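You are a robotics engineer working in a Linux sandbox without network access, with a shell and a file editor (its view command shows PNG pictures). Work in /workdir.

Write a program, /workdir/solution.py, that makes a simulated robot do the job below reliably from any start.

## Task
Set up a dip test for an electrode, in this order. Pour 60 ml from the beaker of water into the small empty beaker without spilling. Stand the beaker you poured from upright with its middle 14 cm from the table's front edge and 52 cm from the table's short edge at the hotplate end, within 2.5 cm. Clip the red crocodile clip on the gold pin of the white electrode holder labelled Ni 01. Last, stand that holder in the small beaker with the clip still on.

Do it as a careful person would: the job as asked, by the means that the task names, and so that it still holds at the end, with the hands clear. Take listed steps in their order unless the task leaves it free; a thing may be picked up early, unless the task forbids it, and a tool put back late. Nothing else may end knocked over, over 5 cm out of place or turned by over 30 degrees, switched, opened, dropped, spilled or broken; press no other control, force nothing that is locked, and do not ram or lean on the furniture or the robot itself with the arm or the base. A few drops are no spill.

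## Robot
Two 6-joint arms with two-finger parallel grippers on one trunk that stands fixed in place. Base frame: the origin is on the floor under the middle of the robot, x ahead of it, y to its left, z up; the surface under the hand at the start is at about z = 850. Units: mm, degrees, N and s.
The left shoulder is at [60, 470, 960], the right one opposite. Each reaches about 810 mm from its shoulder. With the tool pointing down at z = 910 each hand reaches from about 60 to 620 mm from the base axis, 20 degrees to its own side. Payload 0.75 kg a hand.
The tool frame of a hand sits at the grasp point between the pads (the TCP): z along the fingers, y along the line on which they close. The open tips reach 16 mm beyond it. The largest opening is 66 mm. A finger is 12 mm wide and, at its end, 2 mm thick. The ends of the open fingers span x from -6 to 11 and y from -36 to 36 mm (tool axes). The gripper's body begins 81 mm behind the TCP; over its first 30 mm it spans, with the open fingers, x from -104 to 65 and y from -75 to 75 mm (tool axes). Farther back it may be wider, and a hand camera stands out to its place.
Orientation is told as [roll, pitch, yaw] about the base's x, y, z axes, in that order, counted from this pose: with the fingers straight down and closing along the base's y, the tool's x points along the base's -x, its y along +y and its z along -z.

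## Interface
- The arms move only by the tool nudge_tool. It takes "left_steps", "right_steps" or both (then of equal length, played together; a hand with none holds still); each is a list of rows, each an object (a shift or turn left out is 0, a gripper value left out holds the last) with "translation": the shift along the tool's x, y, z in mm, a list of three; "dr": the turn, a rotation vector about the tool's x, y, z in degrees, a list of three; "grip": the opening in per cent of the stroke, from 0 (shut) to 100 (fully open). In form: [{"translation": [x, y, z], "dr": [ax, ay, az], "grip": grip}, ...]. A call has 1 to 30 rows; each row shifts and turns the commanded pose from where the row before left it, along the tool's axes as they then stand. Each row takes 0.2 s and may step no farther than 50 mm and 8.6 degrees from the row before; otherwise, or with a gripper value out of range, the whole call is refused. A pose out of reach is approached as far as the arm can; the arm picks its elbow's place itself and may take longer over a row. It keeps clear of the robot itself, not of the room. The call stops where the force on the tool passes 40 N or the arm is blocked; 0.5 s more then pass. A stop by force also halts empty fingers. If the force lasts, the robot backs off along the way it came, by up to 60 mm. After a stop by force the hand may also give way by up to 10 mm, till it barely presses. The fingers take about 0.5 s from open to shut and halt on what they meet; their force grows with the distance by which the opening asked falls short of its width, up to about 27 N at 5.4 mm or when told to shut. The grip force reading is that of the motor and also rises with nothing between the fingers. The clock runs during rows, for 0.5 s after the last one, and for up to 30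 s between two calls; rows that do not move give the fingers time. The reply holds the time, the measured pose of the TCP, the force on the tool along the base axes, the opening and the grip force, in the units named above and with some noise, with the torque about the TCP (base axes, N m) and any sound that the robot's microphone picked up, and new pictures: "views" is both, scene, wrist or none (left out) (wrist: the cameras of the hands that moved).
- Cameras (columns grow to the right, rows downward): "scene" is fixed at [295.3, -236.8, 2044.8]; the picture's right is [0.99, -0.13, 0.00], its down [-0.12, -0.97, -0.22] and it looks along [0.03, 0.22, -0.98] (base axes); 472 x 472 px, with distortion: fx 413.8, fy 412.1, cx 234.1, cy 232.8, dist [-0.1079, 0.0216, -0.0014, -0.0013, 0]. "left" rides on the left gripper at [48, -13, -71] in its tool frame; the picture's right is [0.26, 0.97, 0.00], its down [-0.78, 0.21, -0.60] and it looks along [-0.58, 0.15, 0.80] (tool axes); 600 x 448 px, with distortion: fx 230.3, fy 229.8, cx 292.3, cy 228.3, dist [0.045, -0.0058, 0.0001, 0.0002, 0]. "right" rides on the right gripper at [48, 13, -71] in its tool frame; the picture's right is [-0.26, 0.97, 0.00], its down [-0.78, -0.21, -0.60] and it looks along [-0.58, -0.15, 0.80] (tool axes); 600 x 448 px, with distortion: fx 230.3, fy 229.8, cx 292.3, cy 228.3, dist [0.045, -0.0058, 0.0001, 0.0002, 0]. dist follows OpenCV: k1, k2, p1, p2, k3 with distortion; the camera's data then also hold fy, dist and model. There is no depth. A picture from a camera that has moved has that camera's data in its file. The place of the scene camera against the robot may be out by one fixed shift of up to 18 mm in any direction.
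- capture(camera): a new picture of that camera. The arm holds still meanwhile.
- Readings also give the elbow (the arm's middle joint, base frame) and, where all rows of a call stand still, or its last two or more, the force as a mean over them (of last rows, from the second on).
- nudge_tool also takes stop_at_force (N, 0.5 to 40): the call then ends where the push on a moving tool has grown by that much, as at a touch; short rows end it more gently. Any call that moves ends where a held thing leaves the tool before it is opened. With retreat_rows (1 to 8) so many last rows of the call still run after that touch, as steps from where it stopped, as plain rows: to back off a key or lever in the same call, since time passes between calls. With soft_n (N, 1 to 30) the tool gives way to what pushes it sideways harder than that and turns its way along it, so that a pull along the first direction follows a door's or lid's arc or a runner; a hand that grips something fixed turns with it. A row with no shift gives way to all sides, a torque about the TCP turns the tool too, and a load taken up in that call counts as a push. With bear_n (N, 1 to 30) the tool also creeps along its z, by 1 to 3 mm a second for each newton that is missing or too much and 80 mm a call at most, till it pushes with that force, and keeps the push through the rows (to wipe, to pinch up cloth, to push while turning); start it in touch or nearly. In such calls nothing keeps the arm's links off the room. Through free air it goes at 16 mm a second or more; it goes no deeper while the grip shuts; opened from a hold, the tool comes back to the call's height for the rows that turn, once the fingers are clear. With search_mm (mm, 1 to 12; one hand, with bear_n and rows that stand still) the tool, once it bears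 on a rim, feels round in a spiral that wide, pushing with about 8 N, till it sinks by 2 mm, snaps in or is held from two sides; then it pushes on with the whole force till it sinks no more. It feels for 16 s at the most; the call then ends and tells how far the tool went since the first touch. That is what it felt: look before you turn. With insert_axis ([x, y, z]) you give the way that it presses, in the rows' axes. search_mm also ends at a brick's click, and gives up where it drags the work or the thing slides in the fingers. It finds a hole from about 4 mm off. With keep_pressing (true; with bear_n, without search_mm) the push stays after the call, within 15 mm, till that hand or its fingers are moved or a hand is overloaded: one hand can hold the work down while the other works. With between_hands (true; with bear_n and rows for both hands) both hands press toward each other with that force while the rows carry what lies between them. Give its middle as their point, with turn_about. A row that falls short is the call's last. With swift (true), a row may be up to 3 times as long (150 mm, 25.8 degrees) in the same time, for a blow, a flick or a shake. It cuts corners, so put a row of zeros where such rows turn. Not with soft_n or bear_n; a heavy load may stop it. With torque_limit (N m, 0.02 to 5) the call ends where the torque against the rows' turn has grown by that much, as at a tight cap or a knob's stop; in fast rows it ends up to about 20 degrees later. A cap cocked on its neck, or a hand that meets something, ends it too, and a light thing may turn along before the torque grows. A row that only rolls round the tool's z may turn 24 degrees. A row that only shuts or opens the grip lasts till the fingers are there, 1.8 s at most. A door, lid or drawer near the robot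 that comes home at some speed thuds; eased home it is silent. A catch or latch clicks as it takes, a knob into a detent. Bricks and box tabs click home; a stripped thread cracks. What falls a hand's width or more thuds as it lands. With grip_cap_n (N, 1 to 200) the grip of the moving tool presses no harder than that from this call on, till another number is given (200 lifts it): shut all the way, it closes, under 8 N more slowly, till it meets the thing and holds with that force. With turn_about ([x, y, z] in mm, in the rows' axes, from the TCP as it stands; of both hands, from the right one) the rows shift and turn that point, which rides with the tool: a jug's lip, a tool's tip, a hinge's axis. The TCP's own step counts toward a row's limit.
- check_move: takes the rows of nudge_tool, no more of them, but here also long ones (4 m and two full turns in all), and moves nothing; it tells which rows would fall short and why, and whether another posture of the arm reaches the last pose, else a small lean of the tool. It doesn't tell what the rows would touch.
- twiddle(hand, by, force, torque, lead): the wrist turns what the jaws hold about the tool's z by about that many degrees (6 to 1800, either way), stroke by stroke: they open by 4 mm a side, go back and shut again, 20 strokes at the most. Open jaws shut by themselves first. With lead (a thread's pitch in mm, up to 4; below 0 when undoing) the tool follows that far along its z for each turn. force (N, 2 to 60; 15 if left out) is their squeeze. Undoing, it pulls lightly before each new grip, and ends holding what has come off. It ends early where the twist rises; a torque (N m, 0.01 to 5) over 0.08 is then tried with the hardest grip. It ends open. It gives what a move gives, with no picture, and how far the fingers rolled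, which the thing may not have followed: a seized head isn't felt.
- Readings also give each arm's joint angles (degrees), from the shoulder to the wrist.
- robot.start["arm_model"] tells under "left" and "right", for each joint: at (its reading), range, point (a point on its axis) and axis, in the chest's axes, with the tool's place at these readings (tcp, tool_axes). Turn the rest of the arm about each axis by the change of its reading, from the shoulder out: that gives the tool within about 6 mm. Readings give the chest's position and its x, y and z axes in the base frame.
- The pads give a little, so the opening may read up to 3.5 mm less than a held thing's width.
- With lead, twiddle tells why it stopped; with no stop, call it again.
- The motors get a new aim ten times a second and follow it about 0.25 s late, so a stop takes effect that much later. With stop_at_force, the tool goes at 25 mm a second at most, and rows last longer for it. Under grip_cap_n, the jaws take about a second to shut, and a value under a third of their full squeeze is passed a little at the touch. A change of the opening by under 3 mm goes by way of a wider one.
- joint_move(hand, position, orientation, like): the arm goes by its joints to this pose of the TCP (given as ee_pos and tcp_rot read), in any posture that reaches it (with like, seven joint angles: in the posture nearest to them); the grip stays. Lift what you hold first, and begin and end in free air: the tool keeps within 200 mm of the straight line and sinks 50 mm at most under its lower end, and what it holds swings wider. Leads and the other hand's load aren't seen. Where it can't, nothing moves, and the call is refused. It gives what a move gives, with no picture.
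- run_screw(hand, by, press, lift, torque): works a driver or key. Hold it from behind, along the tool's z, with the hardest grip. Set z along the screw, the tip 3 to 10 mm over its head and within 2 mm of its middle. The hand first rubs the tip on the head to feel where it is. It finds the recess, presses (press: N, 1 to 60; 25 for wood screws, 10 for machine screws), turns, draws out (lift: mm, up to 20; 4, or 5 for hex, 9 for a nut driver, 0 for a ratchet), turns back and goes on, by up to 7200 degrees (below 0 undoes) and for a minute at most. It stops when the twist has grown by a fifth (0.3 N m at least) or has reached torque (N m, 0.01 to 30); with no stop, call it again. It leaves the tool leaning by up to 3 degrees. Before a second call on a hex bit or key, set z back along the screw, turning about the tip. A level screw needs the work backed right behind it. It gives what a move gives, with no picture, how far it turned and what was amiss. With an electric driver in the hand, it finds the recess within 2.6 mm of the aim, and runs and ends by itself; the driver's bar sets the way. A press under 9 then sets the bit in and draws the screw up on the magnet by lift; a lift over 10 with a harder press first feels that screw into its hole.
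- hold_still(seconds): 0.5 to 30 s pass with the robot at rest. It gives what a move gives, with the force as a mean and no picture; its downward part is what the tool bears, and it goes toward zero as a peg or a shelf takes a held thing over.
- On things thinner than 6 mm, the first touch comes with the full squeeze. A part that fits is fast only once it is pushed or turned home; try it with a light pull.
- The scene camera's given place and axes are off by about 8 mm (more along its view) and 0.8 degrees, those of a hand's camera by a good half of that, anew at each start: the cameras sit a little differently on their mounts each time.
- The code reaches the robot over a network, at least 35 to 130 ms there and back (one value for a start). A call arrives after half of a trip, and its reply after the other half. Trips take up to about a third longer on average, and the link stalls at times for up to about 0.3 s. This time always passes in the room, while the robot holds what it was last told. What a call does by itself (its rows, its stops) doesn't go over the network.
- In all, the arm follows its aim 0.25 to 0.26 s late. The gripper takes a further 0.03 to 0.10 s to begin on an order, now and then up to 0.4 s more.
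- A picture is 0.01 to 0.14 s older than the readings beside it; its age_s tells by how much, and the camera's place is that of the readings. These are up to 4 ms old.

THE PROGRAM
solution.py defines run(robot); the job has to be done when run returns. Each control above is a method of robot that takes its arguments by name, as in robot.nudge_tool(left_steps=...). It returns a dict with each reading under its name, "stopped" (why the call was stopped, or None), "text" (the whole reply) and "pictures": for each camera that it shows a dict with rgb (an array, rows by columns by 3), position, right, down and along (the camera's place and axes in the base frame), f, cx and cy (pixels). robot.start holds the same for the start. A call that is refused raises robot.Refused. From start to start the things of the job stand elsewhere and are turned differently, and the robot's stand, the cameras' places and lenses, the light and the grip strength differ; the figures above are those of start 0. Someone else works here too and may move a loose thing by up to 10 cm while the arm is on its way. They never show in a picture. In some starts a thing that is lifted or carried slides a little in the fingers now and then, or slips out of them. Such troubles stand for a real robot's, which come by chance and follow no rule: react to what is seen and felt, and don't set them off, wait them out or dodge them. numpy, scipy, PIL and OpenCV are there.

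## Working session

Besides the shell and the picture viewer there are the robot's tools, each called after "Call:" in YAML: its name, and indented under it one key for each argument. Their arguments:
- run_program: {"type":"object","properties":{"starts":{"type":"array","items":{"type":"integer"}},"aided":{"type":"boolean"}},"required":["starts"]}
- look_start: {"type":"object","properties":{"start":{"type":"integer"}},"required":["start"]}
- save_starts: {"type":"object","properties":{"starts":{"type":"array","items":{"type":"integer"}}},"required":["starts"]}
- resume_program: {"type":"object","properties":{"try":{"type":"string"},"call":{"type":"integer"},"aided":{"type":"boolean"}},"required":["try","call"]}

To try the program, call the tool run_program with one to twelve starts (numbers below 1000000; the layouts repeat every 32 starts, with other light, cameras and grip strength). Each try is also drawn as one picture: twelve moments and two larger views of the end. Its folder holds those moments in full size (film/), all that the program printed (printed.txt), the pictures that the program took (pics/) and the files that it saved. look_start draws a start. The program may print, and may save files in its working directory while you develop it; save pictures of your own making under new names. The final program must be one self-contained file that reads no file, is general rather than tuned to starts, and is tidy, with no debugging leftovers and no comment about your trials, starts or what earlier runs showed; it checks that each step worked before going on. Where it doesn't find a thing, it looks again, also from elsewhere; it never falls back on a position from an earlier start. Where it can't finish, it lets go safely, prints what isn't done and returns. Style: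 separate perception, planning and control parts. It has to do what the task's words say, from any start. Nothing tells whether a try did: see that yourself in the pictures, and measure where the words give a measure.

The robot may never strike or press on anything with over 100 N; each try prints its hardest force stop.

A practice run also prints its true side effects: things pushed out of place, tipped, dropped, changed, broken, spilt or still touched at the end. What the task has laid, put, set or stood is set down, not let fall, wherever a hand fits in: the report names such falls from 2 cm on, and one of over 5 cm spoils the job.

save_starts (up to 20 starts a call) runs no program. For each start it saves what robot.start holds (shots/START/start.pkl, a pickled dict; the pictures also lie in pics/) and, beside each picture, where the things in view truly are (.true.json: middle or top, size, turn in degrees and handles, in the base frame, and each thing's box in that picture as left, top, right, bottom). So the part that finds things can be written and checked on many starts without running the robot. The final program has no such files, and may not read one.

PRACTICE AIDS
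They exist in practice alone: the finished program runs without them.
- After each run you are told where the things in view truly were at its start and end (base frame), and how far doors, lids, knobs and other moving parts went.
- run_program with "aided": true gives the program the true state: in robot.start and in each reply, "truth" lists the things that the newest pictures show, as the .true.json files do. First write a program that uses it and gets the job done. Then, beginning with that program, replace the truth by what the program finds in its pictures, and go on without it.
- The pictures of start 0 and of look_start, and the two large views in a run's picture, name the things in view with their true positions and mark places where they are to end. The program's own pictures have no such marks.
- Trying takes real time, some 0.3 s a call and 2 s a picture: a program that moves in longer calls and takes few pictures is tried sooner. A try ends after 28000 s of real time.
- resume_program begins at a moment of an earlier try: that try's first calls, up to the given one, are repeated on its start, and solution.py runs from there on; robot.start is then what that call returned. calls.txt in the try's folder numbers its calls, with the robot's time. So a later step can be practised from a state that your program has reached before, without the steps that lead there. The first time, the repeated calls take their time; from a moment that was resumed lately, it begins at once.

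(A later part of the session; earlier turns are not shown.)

```bash
cd /workdir && cat parts/60_arm* parts/70_bench*
```

```text
# ================================================================== control

class Stopped(Failure):
    """The robot ended a move early."""


class Arm:
    """One arm: moves its tool along true poses, making up for the joints' play and sag."""

    ROW_TIME = 0.2
    PLAY = np.array([[-0.25, 0.25], [0.2, 2.3], [-0.1, 0.8], [-0.35, 0.35], [-0.35, 0.4], [-0.3, 0.3]])

    def __init__(self, robot, side):
        self.robot, self.side = robot, side
        self.chain = Chain(robot.start, side)
        self.take(robot.start)
        self.first_snapshot = self.q, View(robot.start["pictures"][side])
        self.calibration = Calibration(self.chain, self.reading.inverse() @ self.first_snapshot[1].pose)
        self.play = self.PLAY.copy()
        self.command = self.aim = None
        self.load = self.held = self.widths = None
        self.heard = ""

    # ---- readings

    def take(self, reply):
        self.reply = reply
        self.reading = Pose(np.array(reply[self.side + "_ee_pos"]), from_rpy(reply[self.side + "_tcp_rot"]))
        self.q = self.joints_behind(self.reading)
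        self.opening = reply[self.side + "_grip_width"]
        self.force = np.array(reply[self.side + "_wrist_force"])

    def joints_behind(self, reading):
        """The joint readings, refined by the finer reading of the tool's pose."""
        told = np.array(self.reply[self.side + "_joint angles"])[self.chain.used]
        tool, points, axes = self.chain.links(told)
        jac = np.vstack([np.radians(np.cross(axes, tool.pos - points)).T, 2 * axes.T, np.eye(6)])
        miss = np.concatenate([reading.pos - tool.pos, 2 * rotation_vector(reading.rot @ tool.rot.T), np.zeros(6)])
        return told + np.linalg.lstsq(jac, miss, rcond=None)[0]

    @property
    def pose(self):
        return self.calibration.tool(self.q)

    def outside(self, opening=None):
        """Points on the hand and on what it carries, in the tool frame."""
        hand = hand_points(self.opening if opening is None else opening)
        return hand if self.load is None else np.vstack([hand, self.held.apply(self.load.surface())])

    def snapshot(self):
        """The joint readings and a picture of the hand's camera."""
        return self.q, View(self.robot.capture(camera=self.side)["pictures"][self.side])

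    def calibrate(self, snapshots):
        """Calibrate from pictures of the table taken with open fingers. Returns those that could be placed."""
        nominal = self.calibration.nominal_mount
        shift = camera_shift_on_mount([view for _, view in snapshots], nominal)
        sightings, views = [], []
        for q, view in snapshots:
            view.pose = view.pose.shifted(self.chain.forward(q).rot @ shift)
            view.free = clear_of_fingers(view, nominal.shifted(shift), STROKE)
            camera, view.holes = pose_over_lattice(view)
            if camera is not None:
                sightings.append((q, camera))
                views.append(view)
        if len(views) < 3:
            raise Failure(f"the {self.side} camera doesn't show the table's holes")
        for view, camera in zip(views, self.calibration.begin(shift, sightings)):
            view.pose = camera
        return views

    def look(self):
        """A picture of the hand's camera, placed truly in the table frame; it also corrects the tool's pose."""
        _, view = self.snapshot()
        view.pose = self.pose @ self.calibration.mount()
        view.free = clear_of_fingers(view, self.calibration.mount(), self.opening)
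        camera, view.holes = pose_over_lattice(view)
        if camera is not None:
            view.pose = camera
            self.calibration.add(self.q, camera, lasting=self.load is None)
        return view

    # ---- motion

    def take_command(self):
        """Command the posture that the arm has, so that later rows start from a known pose."""
        self.aim = self.q - self.play.mean(1)
        self.command = self.chain.forward(self.aim)
        like = np.zeros(7)
        like[self.chain.used] = self.aim
        self.take(self.robot.joint_move(hand=self.side, position=self.command.pos.tolist(),
                                        orientation=to_rpy(self.command.rot).tolist(), like=like.tolist()))

    def aims_for(self, postures):
        """Joint aims that drag the joints through these postures, and which way each joint last went."""
        held, aim, pushed = self.q, self.aim, np.zeros(6)
        aims = []
        for q in postures:
            way = np.sign(q - held) * (abs(q - held) > [0.03, 0.04, 0.05, 0.12, 0.12, 0.2])
            aim = np.where(way > 0, q - self.play[:, 0], np.where(way < 0, q - self.play[:, 1], aim))
            held, pushed = np.where(way != 0, q, held), np.where(way != 0, way, pushed)
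            aims.append(aim)
        return aims, pushed

    def learn_play(self, pushed):
        """Move the ends of each joint's dead band toward the lag that it now shows."""
        lag = self.q - self.aim
        if abs(lag - self.play.mean(1)).max() > 4:
            return
        for joint, (low, high) in enumerate(self.play):
            if lag[joint] < low - 0.3 or lag[joint] > high + 0.3:
                self.play[joint] += 0.6 * (lag[joint] - np.clip(lag[joint], low, high))
            if pushed[joint]:
                end = 0 if pushed[joint] > 0 else 1
                self.play[joint, end] += 0.5 * (lag[joint] - self.play[joint, end])
        self.play.sort(axis=1)

    def send(self, commands, grip=None, **options):
        """Play these commanded poses, one a row."""
        rows = []
        for command in commands:
            distance, angle = self.command.gap(command)
            count = max(1, math.ceil(distance / 48), math.ceil(angle / 8.4))
            start = self.command
            for index in range(count):
                step = start.toward(command, (index + 1) / count)
                change = self.command.inverse() @ step
                rows.append({"translation": change.pos.tolist(), "dr": rotation_vector(change.rot).tolist()})
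                self.command = step
        if grip is not None:
            rows[0]["grip"] = float(np.clip(100 * grip / STROKE, 0, 100))
        for first in range(0, len(rows), 30):
            self.take(self.robot.nudge_tool(**{self.side + "_steps": rows[first:first + 30]}, **options))
            self.heard += str(self.reply.get("heard") or "")
            if self.reply["stopped"]:
                reason = self.reply["stopped"]
                if "now the measured one" in reason:
                    self.command, self.aim = self.reading, self.q
                else:
                    self.take_command()
                raise Stopped(f"the {self.side} arm was {reason}")

    def follow(self, postures, **options):
        """Take the arm through these postures, one a row."""
        aims, pushed = self.aims_for(postures)
        self.send([self.chain.forward(aim) for aim in aims], **options)
        self.aim = nearest(self.chain.inverse(self.command), self.q)
        self.learn_play(pushed)

    def trace(self, poses, **options):
        """Take the tool through these true poses, one a row."""
        postures = [self.q]
        for pose in poses:
            postures.append(nearest(self.calibration.postures(pose), postures[-1]))
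            if postures[-1] is None:
                raise Failure(f"the {self.side} arm can't reach {pose.pos.round()}")
        self.follow(postures[1:], **options)

    def paced(self, durations):
        """For each row, the leg of the way and how far along it, starting and ending gently."""
        times = np.cumsum([0, *np.maximum(durations, 1e-3)])
        count = math.ceil(1.3 * times[-1] / self.ROW_TIME)
        shares = np.arange(1, count + 1) / count
        places = np.interp((shares - 0.3 * np.sin(2 * np.pi * shares) / (2 * np.pi)) * times[-1], times, np.arange(len(times)))
        legs = np.minimum(places.astype(int), len(durations) - 1)
        return zip(legs, places - legs)

    def move(self, *poses, speed=120.0, turn_speed=30.0, **options):
        """Go in straight lines through these poses."""
        stops = [self.pose, *poses]
        durations = [max(distance / speed, angle / turn_speed) for distance, angle in map(Pose.gap, stops, stops[1:])]
        self.trace([stops[leg].toward(stops[leg + 1], share) for leg, share in self.paced(durations)], **options)

    def swing(self, postures, speed=220.0, turn_speed=40.0):
        """Go by the joints through these postures."""
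        stops = [self.q, *postures]
        durations = []
        for start, end in zip(stops, stops[1:]):
            poses = [self.chain.forward(q) for q in np.linspace(start, end, 6)]
            distance, angle = 5 * np.max(list(map(Pose.gap, poses, poses[1:])), axis=0)
            durations.append(max(distance / speed, angle / turn_speed, abs(end - start).max() / 60))
        self.follow([stops[leg] + share * (stops[leg + 1] - stops[leg]) for leg, share in self.paced(durations)])

    def settle(self, pose, within=1.0, angle=1.0, tries=6):
        """Correct the tool's pose until it is this near."""
        for _ in range(tries):
            distance, turn = self.pose.gap(pose)
            if distance < within and turn < angle:
                break
            self.trace([pose])

    def grip(self, opening, **options):
        self.send([self.command], grip=opening, **options)

    def wait(self, seconds):
        self.take(self.robot.hold_still(seconds=seconds))

    def grasp(self, kind, pose, widths):
        """Shut the fingers on a thing at this pose and check by their opening that they have it."""
        self.grip(0)
        self.grip(0)
        if not widths[0] < self.opening < widths[1]:
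            raise Failure(f"the {self.side} hand missed the {kind.name}")
        self.load, self.held, self.widths = kind, self.pose.inverse() @ pose, widths

    def holds(self):
        return self.load is not None and self.widths[0] < self.opening < self.widths[1]

    def release(self, *openings):
        self.load = self.held = None
        for opening in openings:
            self.grip(opening)
        self.grip(openings[-1])


# ---- looking

class Bench:
    """Both arms, and what they have seen of the table."""

    SWEEPS = {"left": [(360, 520, 220, 75, 10), (340, 330, 230, -85, 8), (480, 330, 220, -100, 8),
                       (400, 60, 210, -20, 10), (350, 190, 230, 0, 5)],
              "right": [(340, -250, 230, 85, 8), (480, -200, 210, 100, 10), (400, -60, 210, 20, 10), (380, -190, 220, 0, 5)]}
    RESTS = {"left": (300, 400, 220, -20, 10), "right": (300, -400, 220, 20, 10)}

    def __init__(self, robot):
        self.left, self.right = Arm(robot, "left"), Arm(robot, "right")
        self.front = self.side = None
        self.things = {}
        self.floor = WATER_BEAKER.height + 10

    def other(self, arm):
        return self.right if arm is self.left else self.left

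    def space(self, arm, opening=None, other_postures=()):
        """The room for an arm's moves above all that stands on the table."""
        other = self.other(arm)
        points = [arm_points(other.calibration, q, other.outside()) for q in (other.q, *other_postures)]
        beakers = [thing for thing in self.things.values() if isinstance(thing, Beaker)]
        back = math.inf if self.front is None else self.front + BARE_DEPTH
        return Space(arm.calibration, arm.outside(opening), cKDTree(np.vstack(points)), beakers, back, self.floor)

    def go_to(self, arm, x, y, height, azimuth, lean):
        """Swing an arm to a pose high above the table, if there is a way."""
        postures = arm.calibration.postures(Pose(at_height((x, y), height), tool_rotation(azimuth, lean)))
        goal, space = nearest(postures, np.array([0, 0, 90, 0, 90, 0])), self.space(arm)
        route = goal is not None and space.margin(goal) >= 0 and space.route(arm.q, goal)
        if route:
            arm.swing(route)
        return bool(route)

    def rest(self, arm):
        if not self.go_to(arm, *self.RESTS[arm.side]):
            raise Failure(f"the {arm.side} arm has no way back to its side")

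    def rest_both(self):
        self.rest(self.right)
        self.rest(self.left)

    def sweep(self, arm, take_picture):
        return [take_picture() for stop in self.SWEEPS[arm.side] if self.go_to(arm, *stop)]

    def survey(self):
        """Calibrate both hands, and find the table's edges and all the things."""
        for arm in (self.left, self.right):
            arm.take_command()
        views = {}
        for arm in (self.left, self.right):
            self.rest(self.other(arm))
            views[arm] = arm.calibrate([arm.first_snapshot, *self.sweep(arm, arm.snapshot)])
        self.rest(self.right)
        self.find_edges(views[self.left])
        self.shift_right_hand(views[self.right], whole_steps(self.left.calibration.base_shift - self.right.calibration.base_shift))
        for arm, kind in ((self.left, WATER_BEAKER), (self.left, SMALL_BEAKER), (self.right, HOLDER), (self.right, CLIP)):
            self.things[kind] = self.search(kind, views[arm])[0]
        self.match_hands(views[self.left], views[self.right])

    def find_edges(self, views):
        for _ in range(3):
            front, side = table_edge(views, -heading(0)), table_edge(views, heading(90))
            if front is not None and side is not None:
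                self.front, self.side = -front, side
                return
            x, y = np.random.default_rng(len(views)).uniform(-30, 30, 2)
            stops = [(340 + x, 520 + y, 170, 60, 15), (300 + x, 250 + y, 170, -60, 0)]
            views = views + [self.left.look() for stop in stops if self.go_to(self.left, *stop)]
        raise Failure("the table's edges can't be made out")

    def shift_right_hand(self, views, step):
        self.right.calibration.shift_table(step)
        for view in views:
            view.pose = view.pose.shifted(step)

    def match_hands(self, left_views, right_views):
        """Each hand knows the lattice only up to whole steps: take the step at which they see the same things."""
        small, holder = self.things[SMALL_BEAKER], self.things[HOLDER]

        def agreement(step):
            return (replace(small, foot=small.foot - step).refitted(right_views, 2.0).score
                    + replace(holder, pose=holder.pose.shifted(step)).refitted(left_views, 2.0).score - norm(step) / 1000)

        step = max(block(*[(0, -HOLE_PITCH, HOLE_PITCH)] * 2, (0,)), key=agreement)
        self.shift_right_hand(right_views, step)
        for kind in (HOLDER, CLIP):
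            self.things[kind].pose = self.things[kind].pose.shifted(step)

    def search(self, kind, views, centre=None):
        """Where the pictures may show a thing, around a place or anywhere, the likeliest first."""
        half = 0.46 * BARE_DEPTH
        squares = [([self.front + half, y], half) for y in (-half, half)] if centre is None else [(centre, 130.0)]
        taken = [thing.top for thing in self.things.values() if isinstance(thing, Beaker) and thing.kind is not kind]
        found = [thing for square in squares for thing in kind.candidates(views, *square)]
        return sorted(found, key=lambda thing: any(norm(thing.top - top) < 45 for top in taken) - thing.score)

    def look_at(self, arm, target, distances, slant=0.0, side=None, space=None):
        """Take a picture of a point from about this far off the vertical, and from this side if one is given."""
        def cost(sight):
            aside = 0.0 if side is None else abs(wrap(azimuth_of(-sight) - side)) / 50
            return abs(math.degrees(math.acos(-sight[2])) - slant) / 10 + aside

        route = (space or self.space(arm)).viewpoint(arm.q, target, distances, cost)
        if route is None:
            raise Failure(f"the {arm.side} hand has no place from which to see {target.round()}")
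        arm.swing(route)
        return arm.look()

    def guesses(self, arm, kind):
        """Where a thing may be: where it was, then near there, then anywhere on the table."""
        last = self.things[kind]
        yield last
        views = [self.look_at(arm, at_height(last.top, 0), (300, 250), slant, side) for slant, side in ((0, None), (25, 180))]
        yield from self.search(kind, views, last.top)[:2]
        yield from self.search(kind, views + self.sweep(arm, arm.look))[:3]

    def locate(self, arm, kind):
        """Find a thing and measure its place from close above."""
        for guess in self.guesses(arm, kind):
            view = self.look_at(arm, guess.top, (145, 180, 220))
            thing = guess.refitted([view], 6.0)
            if thing.score > kind.CLEAR_FIT:
                self.things[kind] = self.examine(arm, thing, view) if isinstance(thing, Beaker) else thing
                return self.things[kind]
        raise Failure(f"the {kind.name} is nowhere to be seen")

    def examine(self, arm, beaker, from_above):
        """Look at a beaker from its sides too, for its spout and its water."""
        views = [from_above]
        near_side = azimuth_of(arm.chain.shoulder - beaker.foot)
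        for turn in (-45, 45, 0, 90):
            views.append(self.look_at(arm, beaker.top - 20 * UP, (180, 220), 40.0, near_side + turn))
            beaker, lead = with_spout(views, beaker)
            if len(views) > 2 and lead > 0.03:
                break
        beaker = replace(beaker, ml=water_in(views[1:], beaker), score=score_at(views, beaker.kind, beaker.pose))
        if not beaker.refitted(views[-1:], 1.0).score > 0.15:
            raise Failure(f"the {beaker.kind.name} didn't stay in its place")
        return beaker

    def watch(self, arm, other_postures=()):
        """Place an idle hand where it sees the small beaker, out of the other arm's way."""
        space = self.space(arm, other_postures=other_postures)
        target = self.things[SMALL_BEAKER].top
        if arm is self.right:
            return self.look_at(arm, target, (180, 220, 260), 45.0, -90.0, space)
        return self.look_at(arm, target, (270, 320), 45.0, 90.0, space)

    def small_stays(self, view):
        """Whether a watching hand's picture shows the small beaker where it was."""
        small = self.things[SMALL_BEAKER]
        seen = small.refitted([view], 5.0)
        return seen.score > 0.16 and norm(seen.foot - small.foot) < 4.0

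    def check_small(self, view):
        if not self.small_stays(view):
            raise Failure("the small beaker isn't where it was")

    def watched_small(self, arm):
        """The small beaker, found anew if the watching hand no longer sees it in its place."""
        if not self.small_stays(arm.look()):
            self.locate(arm, SMALL_BEAKER)
            self.watch(arm)
        return self.things[SMALL_BEAKER]

    def withdraw(self, arm):
        """Draw an empty hand back along its fingers and raise it above all that stands on the table."""
        def lowest():
            return arm.pose.apply(arm.outside())[:, 2].min() - TABLE_Z

        if lowest() < self.floor:
            back = -arm.pose.rot[:, 2] if arm.pose.rot[2, 2] > -0.7 else UP
            arm.move(arm.pose.shifted(65 * back), speed=35)
        while lowest() < self.floor:
            higher = nearest(arm.calibration.postures(arm.pose.shifted((self.floor + 6 - lowest()) * UP)), arm.q)
            arm.swing([arm.q - [0, 4, 0, 0, 0, 0] if higher is None else higher], speed=90)
```

```bash
cd /workdir && cat parts/75_water* parts/77_electrode* parts/80_run*
```

```text
# ---- the work with the water

def required(plan, what):
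    if plan is None:
        raise Failure(f"there is no free way to {what}")
    return plan


class WaterWork:
    """The left hand pours and stands the beaker; the right hand watches the small beaker."""

    DOSE = 60.0
    FIRST_SHARE = 0.75
    FROM_FRONT, FROM_SIDE = 140.0, 520.0
    ANY_SPOUT = range(-180, 180, 15)

    def __init__(self, bench):
        self.bench, self.arm, self.watcher = bench, bench.left, bench.right
        self.poured = 0.0
        self.pouring = self.first_hold = None

    @property
    def goal(self):
        return at_height((self.bench.front + self.FROM_FRONT, self.bench.side - self.FROM_SIDE), 0)

    def space(self):
        return self.bench.space(self.arm)

    def locate_beakers(self):
        self.bench.rest(self.watcher)
        small = self.bench.locate(self.arm, SMALL_BEAKER)
        return self.bench.locate(self.arm, WATER_BEAKER), small

    def pour(self):
        for _ in range(4):
            water, small = self.locate_beakers()
            if self.poured:
                self.poured = small.ml
            if self.poured > self.DOSE - 5:
                return
            tilts = tilt_leaving(water.ml), tilt_leaving(water.ml - self.DOSE + self.poured)
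            plan = plan_pour(self.space(), self.arm.q, water, small, tilts)
            if plan:
                break
            self.shift(*required(plan_turn(self.space(), self.arm.q, water, small, self.goal, tilts), "turn the beaker's spout"))
        route, pour, postures = required(plan, "pour")
        self.pick_up(route, pour.held, postures)
        self.tip(self.carry_to_pour(tilts), water.ml)

    def stand(self):
        if self.arm.holds():
            self.set_down(places_around(self.goal, self.bench.watched_small(self.watcher)), self.ANY_SPOUT)
        for _ in range(3):
            if norm(self.bench.locate(self.arm, WATER_BEAKER).foot - self.goal) < 19:
                return
            water, small = self.locate_beakers()
            move = plan_move(self.space(), self.arm.q, water, places_around(self.goal, small), self.ANY_SPOUT)
            self.shift(*required(move, "move the beaker to its place"))
        raise Failure("the beaker doesn't stand at its place")

    def shift(self, route, held, place, spout):
        """Pick the beaker up and stand it anew."""
        self.pick_up(route, held, self.approach_postures(hand_at(held, place, spout)))
        self.set_down([place], spout + np.array([0, -10, 10, -20, 20]))

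    def approach_postures(self, grasp):
        return [q for pose in sampled(side_approach(grasp), 30.0) for q in self.arm.calibration.postures(pose)]

    def pick_up(self, route, held, later_postures):
        arm, water = self.arm, self.bench.things[WATER_BEAKER]
        grasp = water.pose @ held.inverse()
        arm.swing(route)
        self.bench.check_small(self.bench.watch(self.watcher, self.approach_postures(grasp) + later_postures))
        self.offset_of(water)
        _, behind, _ = side_approach(grasp)
        arm.move(behind, speed=70)
        near = behind.toward(grasp, 0.4).shifted(self.offset_of(water))
        arm.move(near, speed=25)
        offset = self.offset_of(water)
        arm.settle(behind.toward(grasp, 0.4).shifted(offset), 0.8)
        arm.move(grasp.shifted(offset), speed=25)
        arm.grasp(WATER_BEAKER, water.pose.shifted(offset), (55.0, 64.0))
        self.first_hold = arm.held = arm.held.shifted(-arm.held.pos * [0, 1, 0])
        lifted = arm.pose.shifted(CARRY_HEIGHT * UP)
        arm.move(lifted, speed=25)
        arm.settle(lifted, 2.0)

    def offset_of(self, water):
        """How far to the side of its known place the approaching hand sees the beaker."""
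        seen = water.refitted([self.arm.look()], 7.0)
        if seen.score < 0.13 or norm(seen.foot - water.foot) > 9:
            raise Failure("the beaker of water isn't where it was")
        across = self.arm.pose.rot[:, 1] * [1, 1, 0]
        return (seen.foot - water.foot) @ across * across

    def measure_hold(self):
        view = self.arm.look()
        self.arm.held = beaker_in_hand(view, self.arm.pose, self.arm.held)

    def check_hold(self):
        """Follow a small slide of the beaker in the fingers; after a large one it has to be taken anew."""
        self.measure_hold()
        slide, swing = self.arm.held.gap(self.first_hold)
        if not self.arm.holds() or slide > 14 or swing > 10:
            raise Failure("the beaker has slipped in the fingers")

    def carry_to_pour(self, tilts):
        """Bring the beaker to the start of a pour beside the small one."""
        self.check_hold()
        small = self.bench.watched_small(self.watcher)
        for _ in range(4):
            pour, way = required(plan_pour_from_hand(self.space(), self.arm.q, self.arm.held, small, tilts), "pour")
            self.arm.swing(way, speed=70, turn_speed=20)
            self.check_hold()
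            small = self.bench.watched_small(self.watcher)
            if small is pour.small and self.arm.held is pour.held:
                return pour
        raise Failure("the beakers don't stay in their places for the pour")

    def tilt_to(self, tilt, rate):
        pour, start = self.pouring
        self.pouring = pour, tilt
        rows = 1 + int(abs(tilt - start) / (rate * Arm.ROW_TIME))
        self.arm.trace([pour.pose(angle) for angle in np.linspace(start, tilt, rows + 1)[1:]])

    def follow_hold(self):
        """Keep the lip in its place over the small beaker if the tilted beaker has slid."""
        pour, tilt = self.pouring
        self.check_hold()
        if self.arm.held is not pour.held:
            self.pouring = replace(pour, held=self.arm.held, outside=with_beaker(self.space(), self.arm.held).hand), tilt

    def tip(self, pour, staying):
        """Pour most of the dose, read the level in the small beaker and pour the rest."""
        self.pouring = pour, 0.0
        self.tilt_to(pour.first_flow - 7, 10.0)
        self.follow_hold()
        self.arm.settle(self.pouring[0].pose(self.pouring[1]), 1.5, 0.7)
        self.bench.check_small(self.watcher.look())
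        for aim in (self.FIRST_SHARE * self.DOSE, self.DOSE, self.DOSE):
            if self.poured > aim - 4:
                continue
            staying, self.poured = staying - (aim - self.poured), aim
            self.tilt_to(tilt_leaving(staying), 8.0)
            self.arm.wait(3.0)
            view = self.watcher.look()
            self.bench.check_small(view)
            self.poured = water_in([view], pour.small)
            if abs(self.poured - aim) > 20:
                self.poured = aim
                raise Failure("the level in the small beaker can't be read from there")
            self.follow_hold()
        self.right_beaker()

    def right_beaker(self):
        """Bring the tilted beaker upright again."""
        pour, tilt = self.pouring
        self.pouring = None
        self.arm.move(*[pose.shifted(5 * UP) for pose in pour.poses(tilt, 0)[1:]], speed=70, turn_speed=25)

    def set_down(self, places, spouts):
        self.check_hold()
        way, place, spout = required(plan_standing(self.space(), self.arm.q, self.arm.held, places, spouts), "stand the beaker")
        self.arm.swing(way, speed=70, turn_speed=20)
        self.check_hold()
        self.lower(place, spout)
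        self.let_go()

    def lower(self, place, spout):
        arm = self.arm
        down = hand_at(arm.held, place, spout)
        if arm.pose.pos[2] > down.pos[2] + 6:
            arm.move(down.shifted(6 * UP), speed=25, turn_speed=10)
            arm.settle(down.shifted(6 * UP), 1.2, 0.7)
        arm.move(down.shifted(-1.0 * UP), speed=10, turn_speed=10)

    def let_go(self):
        """Open the fingers and back off below the beaker's flared rim."""
        arm = self.arm
        beaker = arm.pose @ arm.held
        self.bench.things[WATER_BEAKER] = Beaker(WATER_BEAKER, at_height(beaker.pos, 0), azimuth_of(beaker.rot[:, 0]))
        arm.release(STROKE)
        low = replace(arm.pose, pos=at_height(arm.pose.pos, min(arm.pose.pos[2] - TABLE_Z + 1, 50)))
        arm.move(low, side_approach(low)[1], speed=25)
        self.bench.withdraw(arm)

    def put_down(self):
        """After a failure, stand the beaker where it is, or as near as there is room."""
        arm = self.arm
        if self.pouring:
            self.right_beaker()
        if arm.holds():
            self.measure_hold()
            small = self.bench.watched_small(self.watcher)
            beaker = arm.pose @ arm.held
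            place, spout = at_height(beaker.pos, 0), azimuth_of(beaker.rot[:, 0])
            plan = plan_standing(self.space(), arm.q, arm.held, places_around(place, small, (20, 45)), self.ANY_SPOUT)
            if plan and not standing_way(self.space(), arm.q, arm.held, place, spout):
                way, place, spout = plan
                arm.swing(way, speed=70, turn_speed=20)
            self.lower(place, spout)
        if arm.load:
            self.let_go()


# ---- the work with the electrode

class ElectrodeWork:
    """The right hand clips the lead on and stands the holder; the left hand watches the small beaker."""

    CLIP_WIDTHS, HOLDER_WIDTHS = (15.0, 27.0), (6.0, 17.0)

    def __init__(self, bench):
        self.bench, self.arm, self.watcher = bench, bench.right, bench.left
        self.grasped_at = None
        self.dipped = False

    def space(self):
        return self.bench.space(self.arm, CLIP_OPENING)

    def locate_holder(self):
        """The lying holder's pose, and whether the clip is on its pin."""
        self.arm.grip(STROKE)
        holder = self.bench.locate(self.arm, HOLDER).pose
        view = self.bench.look_at(self.arm, holder.apply([PIN_TIP - 10, 0, 0]), (145, 180, 220))
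        return holder, is_clipped([view], holder)

    def clip_on(self):
        arm, bench = self.arm, self.bench
        bench.rest(arm)
        bench.watch(self.watcher)
        for _ in range(3):
            holder, clipped = self.locate_holder()
            if clipped:
                return
            clip = bench.locate(arm, CLIP)
            small, space = bench.watched_small(self.watcher), self.space()

            def plan_at(place):
                return plan_holder(space, arm.q, place, small) and plan_clipping(space, arm.q, clip.pose, place)

            plan = plan_at(holder)
            if plan:
                break
            self.draw_holder(*required(plan_room(space, arm.q, holder, clip.pose, small, plan_at), "make room for the clip"))
        route, lean = required(plan, "take the clip to the pin")
        self.pick_up(CLIP, route, lambda pose: clip_grasp(pose, lean), CLIP_OPENING, self.CLIP_WIDTHS)
        self.push_on()
        self.let_go(CLIP_OPENING)
        if not self.locate_holder()[1]:
            raise Failure("the clip isn't on the pin")

    def pick_up(self, kind, route, grasp_of, opening, widths):
        """Come down on a lying thing, aiming anew on the way, and shut the fingers on it."""
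        arm, thing = self.arm, self.bench.things[kind]
        arm.grip(opening)
        arm.swing(route)
        self.bench.check_small(self.watcher.look())
        for height, reach in ((45.0, 5.0), (14.0, 3.0)):
            thing = self.seen_again(thing, reach)
            arm.move(grasp_of(thing.pose).shifted(height * UP), speed=50)
        thing = self.seen_again(thing, 2.0)
        self.grasped_at = grasp_of(thing.pose)
        arm.settle(self.grasped_at.shifted(14 * UP), 0.7)
        arm.move(self.grasped_at, speed=20)
        arm.settle(self.grasped_at, 0.8, tries=3)
        arm.grasp(kind, thing.pose, widths)

    def seen_again(self, thing, reach, view=None):
        thing = thing.refitted([view or self.arm.look()], reach)
        if thing.score < 0.2:
            raise Failure(f"the {thing.kind.name} isn't where it was")
        self.bench.things[thing.kind] = thing
        return thing

    def draw_holder(self, route, grasp, shift):
        """Draw the lying holder along the table."""
        hold = self.bench.things[HOLDER].pose.inverse() @ grasp
        self.pick_up(HOLDER, route, lambda pose: pose @ hold, HOLDER_OPENING, self.HOLDER_WIDTHS)
        self.arm.move(self.grasped_at.shifted(3 * UP), self.grasped_at.shifted(shift + 3 * UP), self.grasped_at.shifted(shift), speed=25)
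        self.let_go(HOLDER_OPENING)

    def let_go(self, opening):
        self.bench.things[self.arm.load] = Lying(self.arm.load, self.arm.pose @ self.arm.held)
        self.arm.release(opening)
        self.bench.withdraw(self.arm)

    def aim_clip(self, reach):
        """Measure the clip in the hand and the holder on the table in one picture. Returns the holder's pose."""
        arm = self.arm
        view = arm.look()
        arm.held, score = fit_held([view], CLIP, arm.pose, arm.held, LYING, reach)
        if score < 0.2 or not arm.holds():
            raise Failure("the clip has slipped in the fingers")
        return self.seen_again(self.bench.things[HOLDER], reach, view).pose

    def push_on(self):
        """Take the clip to the pin, push it on and try it with a light pull."""
        arm = self.arm
        low = replace(touching(self.space()), hand=hand_points(CLIP_OPENING - 8))
        ready = before_pin(self.bench.things[HOLDER].pose, arm.held, PIN_GAP + 4)
        arm.swing(required(low_way(low, arm.q, ready.shifted(8 * UP), 14.0), "take the clip to the pin"), speed=60, turn_speed=25)
        for _ in range(2):
            for reach in (5.0, 2.5, 2.0):
                holder = self.aim_clip(reach)
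                arm.move(before_pin(holder, arm.held, PIN_GAP), speed=25, turn_speed=15)
                arm.settle(before_pin(holder, arm.held, PIN_GAP), 0.5, 0.7, tries=8)
            arm.heard = ""
            for depth in (6.0, 13.0, 16.0):
                if "snap" not in arm.heard:
                    arm.move(before_pin(holder, arm.held, -depth), speed=8)
            pushed = self.seen_again(self.bench.things[HOLDER], 14.0).pose
            arm.move(arm.pose.shifted(-9 * holder.rot[:, 0]), speed=8)
            pulled = self.seen_again(self.bench.things[HOLDER], 10.0).pose
            if pushed.local(pulled.pos)[0] < -4.5:
                return
            arm.move(before_pin(pulled, arm.held, PIN_GAP), speed=15)
        raise Failure("the clip doesn't take on the pin")

    def dip(self):
        arm, bench = self.arm, self.bench
        if self.dipped and self.holder_stands():
            return
        self.clip_on()
        for _ in range(3):
            holder, small, space = bench.things[HOLDER].pose, bench.watched_small(self.watcher), self.space()

            def plan_at(place):
                return plan_holder(space, arm.q, place, small)

            plan = plan_at(holder)
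            if plan:
                break
            self.draw_holder(*required(plan_room(space, arm.q, holder, None, small, plan_at), "make room for the holder"))
            self.locate_holder()
        route, lean = required(plan, "take the holder to the small beaker")
        self.pick_up(HOLDER, route, lambda pose: holder_grasp(pose, lean), HOLDER_OPENING, self.HOLDER_WIDTHS)
        arm.move(arm.pose.shifted(HOVER * UP), speed=50)
        self.stand_in(*self.carry_to_beaker())
        if not self.holder_stands():
            raise Failure("the holder doesn't stand in the small beaker with the clip on")

    def check_hold(self, views):
        """Measure how the holder now sits in the hand."""
        arm = self.arm
        held, score = fit_held(views, HOLDER, arm.pose, arm.held, HELD_BY_CAP, 8.0)
        if score < 0.18 or not arm.holds():
            raise Failure("the holder has slipped in the fingers")
        arm.held = held

    def carry_to_beaker(self):
        """Bring the holder upright over the small beaker. Returns that beaker, the hand's azimuth and the tilt."""
        self.check_hold([self.arm.look()])
        for _ in range(3):
            small = self.bench.watched_small(self.watcher)
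            route, azimuth, tilt = required(plan_dip(self.space(), self.arm.q, self.arm.held, small), "stand the holder")
            self.arm.swing(route, speed=90, turn_speed=25)
            watched = self.watcher.look()
            if self.bench.small_stays(watched):
                self.check_hold([self.arm.look(), watched])
                return small, azimuth, tilt
        raise Failure("the small beaker doesn't stay in its place")

    def stand_in(self, small, azimuth, tilt):
        arm = self.arm
        over, down, away = dip_poses(arm.held, small, azimuth, tilt)
        arm.move(over, speed=30, turn_speed=15)
        arm.move(down.shifted(10 * UP), speed=30)
        arm.settle(down.shifted(10 * UP))
        arm.move(down, speed=10)
        arm.release(22.0, HOLDER_OPENING)
        self.dipped, self.bench.floor = True, 140.0
        arm.move(away, speed=30)
        self.bench.withdraw(arm)

    def holder_stands(self):
        """Whether both hands see the holder standing in the small beaker with the clip on its pin."""
        bench = self.bench
        self.arm.grip(STROKE)
        views = [bench.watch(self.watcher), bench.look_at(self.arm, bench.things[SMALL_BEAKER].top, (220, 260, 300), 45.0, -90.0)]
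        holder, score = holder_in_beaker(views, bench.things[SMALL_BEAKER])
        return score > 0.15 and is_clipped(views, holder)

    def put_down(self):
        """After a failure, lay down what the hand holds."""
        arm = self.arm
        if arm.holds():
            if arm.pose.pos[2] > TABLE_Z + 50:
                self.bench.watched_small(self.watcher)
                route, down = required(plan_laying(self.space(), arm.q, arm.held, self.grasped_at), "lay the holder down")
                arm.swing(route, speed=90, turn_speed=25)
            else:
                down = replace(arm.pose, pos=at_height(arm.pose.pos, self.grasped_at.pos[2] - TABLE_Z + 0.5))
            arm.move(down, speed=25)
        if arm.load:
            self.let_go(CLIP_OPENING)


# ---- the job

TRIES = 5


def clear_hands(bench, works):
    """Set down whatever the hands hold and raise them."""
    for work in works:
        for _ in range(2):
            try:
                work.put_down()
                bench.withdraw(work.arm)
                break
            except Failure as failure:
                print(f"While letting go: {failure}.")


def attempt(name, step, bench, works):
    """Do a step, beginning it anew with empty hands after each failure. Returns whether it was done."""
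    for _ in range(TRIES):
        try:
            step()
            return True
        except Failure as failure:
            print(f"Could not {name}: {failure}.")
            clear_hands(bench, works)
    return False


def run(robot):
    bench = Bench(robot)
    works = water, electrode = WaterWork(bench), ElectrodeWork(bench)
    steps = [("survey the table", bench.survey),
             ("pour 60 ml into the small beaker", water.pour),
             ("stand the beaker at its place", water.stand),
             ("clip the red clip on the holder's pin", electrode.clip_on),
             ("stand the holder in the small beaker", electrode.dip),
             ("see that the beaker is still at its place", water.stand),
             ("take the hands back", bench.rest_both)]
    for index, (name, step) in enumerate(steps):
        if not attempt(name, step, bench, works):
            print("Not done: " + "; ".join(name for name, _ in steps[index:]) + ".")
            return
    print("The dip test is set up.")
```

```bash
cd /workdir && cat build.sh dev/dev_common.py dev/log.py dev/sv.py; ls runs | tail -20; ls dev
```

```text
#!/bin/bash
cd /workdir
if [ "$1" = final ]; then cat parts/*.py > solution.py; else cat parts/*.py dev/dev_common.py dev/log.py $@ > solution.py; fi
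python -m py_compile solution.py && wc -l solution.py
import pickle
np.set_printoptions(precision=1,suppress=True,linewidth=170)
SH=np.array([12.5,-12.5,0])
def pack(d):
    d=dict(d); d['pictures']={k:dict(p,rgb=cv2.imencode('.png',p['rgb'])[1]) for k,p in (d.get('pictures') or {}).items()}; return d
def unpack(d):
    d=dict(d); d['pictures']={k:dict(p,rgb=cv2.imdecode(p['rgb'],1)) for k,p in d['pictures'].items()}; return d
REC=[]
REPLAY=None
class Spy:
    """dev: remembers the newest truth, records and replays"""
    def __init__(s,robot):
        s.r=robot; s.Refused=robot.Refused; s.truth={}; s.n=0; s.old=[]
        if REPLAY: s.old=pickle.load(open(f'/workdir/runs/{REPLAY[0]}/rec.pkl','rb'))[:REPLAY[1]+1]
        s.start=unpack(s.old[0][1]) if s.old else robot.start
        REC.append(('start',pack(s.start))); s.note(s.start)
    def note(s,d):
        for t in d.get('truth') or []:
            if t['name']=='electrode holder' and t['centre'][0]>700: continue
            s.truth[t['name']]=t
    def __getattr__(s,k):
        def f(**kw):
            s.n+=1
            if s.n<len(s.old):
                assert s.old[s.n][0]==k,(s.n,k,s.old[s.n][0]); d=unpack(s.old[s.n][1])
                if s.n==len(s.old)-1: print('------ live from here')
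            else: d=getattr(s.r,k)(**kw)
            REC.append((k,pack(d))); s.note(d)
            if d.get('stopped') or 'heard' in d.get('text',''): print('  !!',s.n,d.get('stopped'),d.get('heard'),[l for l in d['text'].split('\n') if 'heard' in l])
            return d
        return f
    def at(s,name): return np.array(s.truth[name]['centre'])+SH
VIEWS=[]
def keep(v,tag,**k):
    ok,b=cv2.imencode('.png',v.rgb)
    VIEWS.append(dict(tag=tag,png=b,pos=v.pose.pos,rot=v.pose.rot,focal=v.focal,centre=v.centre,dist=v.dist,free=np.packbits(v.free),tool=(v.tool.pos,v.tool.rot) if hasattr(v,'tool') else None,anchored=getattr(v,'anchored',None),**k)); return v
def dumpviews(): pickle.dump(VIEWS,open('views.pkl','wb')); pickle.dump(REC,open('rec.pkl','wb'))
# ---------------- dev logging
import sys as _sys
_run=run
NAMES={'beaker of water':'rinse beaker','small beaker':'small beaker','electrode holder':'electrode holder','red clip':'red crocodile clip'}
SH=np.array([12.5,-11.8,0])
RB=None
def caller(n=2):
    out=[]; f=_sys._getframe(n)
    while f and len(out)<3:
        if not f.f_code.co_name.startswith(('<','_')): out.append(f.f_code.co_name)
        f=f.f_back
    return '/'.join(out[::-1])
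def mid(kind,pose):
    return pose.apply([0,0,kind.height/2] if isinstance(kind,BeakerKind) else [32.5,0,0] if kind is HOLDER else [-26,-5.5,0])
def vs(kind,pose):
    t=RB.truth.get(NAMES[kind.name])
    if not t: return 'at %s'%pose.pos
    ax=pose.rot[:,2] if isinstance(kind,BeakerKind) else pose.rot[:,0]
    return 'err %s tilt %.1f/%s az %.0f/%s'%(mid(kind,pose)-RB.at(NAMES[kind.name]),math.degrees(math.acos(abs(ax[2]))),t['tilt'],azimuth_of(pose.rot[:,0]),t['yaw'])
LOG=open('log.txt','w')
def say(*a): _print('[%d]'%RB.n,*a,file=LOG,flush=True)
import builtins; _print=builtins.print
def print(*a): _print(*a); say('>>>',*a)
def wrap_method(cls,name,after):
    f=getattr(cls,name)
    def _g(self,*a,**k):
        r=f(self,*a,**k); after(self,r,*a,**k); return r
    setattr(cls,name,_g)
def wrap_function(name,after):
    f=globals()[name]
    def _g(*a,**k):
        import time; t=time.process_time(); r=f(*a,**k); after(r,time.process_time()-t,*a,**k); return r
    globals()[name]=_g
def _kept(arm,v):
    v.tool=arm.pose; v.anchored=len(v.holes)>0
    keep(v,arm.side[0]+':'+caller(3),truth={k:dict(t) for k,t in RB.truth.items()},n=RB.n,held=None if arm.held is None else (arm.held.pos.copy(),arm.held.rot.copy()),opening=arm.opening,holes=len(v.holes),left=arm.calibration.leftover.copy())
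wrap_method(Arm,'look',_kept)
wrap_method(Arm,'calibrate',lambda arm,views,s:([_kept(arm,v) for v in views],say(arm.side,'calibrated',arm.calibration.values,arm.calibration.base_shift,[len(v.holes) for v in views])))
def _surveyed(b,r):
    global SH
    SH=SH+whole_steps(b.left.calibration.base_shift-SH) if not RB.truth else SH+whole_steps(b.things[WATER_BEAKER].foot-RB.at('rinse beaker'))
    say('edges',b.front,b.side,'SH',SH,b.right.calibration.base_shift)
    for k,t in b.things.items(): say('   ',k.name,'%.2f'%t.score,vs(k,t.pose))
wrap_method(Bench,'survey',_surveyed)
wrap_method(Bench,'locate',lambda b,t,arm,k:say('located',arm.side,k.name,'%.2f'%t.score,vs(k,t.pose),'ml %.1f'%t.ml if isinstance(t,Beaker) else ''))
def _refit(t,r,views,reach):
    c=caller(3)
    if len(views)==1 and 'candidates' not in c: say('  refit',c,'v%d'%(len(VIEWS)-1),'holes',len(views[0].holes),'%.2f'%r.score,'by',(r.pose.pos-t.pose.pos)[:2],vs(r.kind,r.pose))
wrap_method(Beaker,'refitted',_refit); wrap_method(Lying,'refitted',_refit)
wrap_method(Arm,'grasp',lambda arm,r,k,p,w:say('grasped',k.name,arm.opening,arm.held.pos))
wrap_function('fit_held',lambda r,t,views,k,tool,held,fr,reach:k is not WATER_BEAKER and say('  held',caller(3),'v%d'%(len(VIEWS)-1),'holes',len(views[0].holes),'%.2f>%.2f'%(score_at(views,k,tool@held),r[1]),'by',(r[0].pos-held.pos),rotation_vector(r[0].rot@held.rot.T),'\n          old',vs(k,tool@held),'new',vs(k,tool@r[0])))
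wrap_function('beaker_in_hand',lambda r,t,v,tool,held:say('  hold',caller(3),'v%d'%(len(VIEWS)-1),'holes',len(v.holes),'%.2f'%score_at([v],WATER_BEAKER,tool@held),vs(WATER_BEAKER,tool@held),'' if r is held else 'SLID %.2f %s'%(score_at([v],WATER_BEAKER,tool@r),vs(WATER_BEAKER,tool@r))))
wrap_function('clip_on_pin',lambda r,t,views,h:say('  clip on pin %.1fs'%t,'%.2f'%r[1],r[0].pos))
wrap_function('holder_in_beaker',lambda r,t,views,s:say('  in beaker %.1fs'%t,'%.2f'%r[1],vs(HOLDER,r[0])))
wrap_function('water_in',lambda r,t,views,b:say('  water',b.kind.name,'v%d'%(len(VIEWS)-1),'%.1f'%r,'tilt',RB.truth.get('rinse beaker',{}).get('tilt')))
wrap_function('with_spout',lambda r,t,views,b:say('  spout %.0f lead %.3f'%(r[0].spout,r[1])))
for _n in ('plan_pour','plan_pour_from_hand','plan_turn','plan_room','plan_clipping','plan_holder','plan_dip'):
    wrap_function(_n,lambda r,t,*a,_n=_n,**k:caller(3).count('plan')==0 and 'suits' not in caller(3) and say(_n,'%.1fs'%t,'NONE' if r is None else [('dir',x.direction,'hold',x.held.inverse().pos[2].round(),round(azimuth_of(x.held.inverse().rot[:,2]))) if isinstance(x,Pour) else x for x in r if isinstance(x,(Pour,int,float))]))
def run(robot):
    global RB
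    RB=Spy(robot)
    try: _run(RB)
    finally: dumpviews(); print('calls',RB.n,'views',len(VIEWS))
# sv.py run cols scale [x0 y0 x1 y1] -- patterns
import sys,re; sys.path.insert(0,'/workdir/dev')
from util import *; from mont import mont
load_parts(globals())
a=sys.argv[1:]; k=a.index('--'); V=load_views(a[0],globals())
if len(a)==k+1: print([(i,v.tag) for i,v in enumerate(V)]); sys.exit()
sel=[(i,v) for i,v in enumerate(V) if any(re.fullmatch(p,v.tag) or p==str(i) for p in a[k+1:])]
b=list(map(int,a[3:k])) or [0,0,999,999]
mont([v.rgb[b[1]:b[3],b[0]:b[2],::-1].copy() for i,v in sel],int(a[1]),'/workdir/view/a.png',float(a[2]),[f'{i} {v.tag}' for i,v in sel])
017_start10
017_start14
017_start20
017_start23
017_start26
017_start28
017_start3
017_start31
017_start4
017_start5
017_start8
018_start0
018_start2
018_start24
019_start2
019_start34
020_start0
020_start2
020_start24
020_start9
cal.pkl
crop.py
dev_common.py
e1.py
e10.py
e11.py
e2.py
e3.py
e4.py
e5.py
e6.py
e7.py
e8.py
e9.py
kin.py
layouts.py
lib0.py
log.py
ls.py
mkset.py
mont.py
moves.py
sv.py
t1.py
t10.py
t11.py
t12.py
t13.py
t14.py
t15.py
t16.py
t17.py
t2.py
t3.py
t4.py
t5.py
t6.py
t7.py
t8.py
t9.py
util.py
vis.py
```

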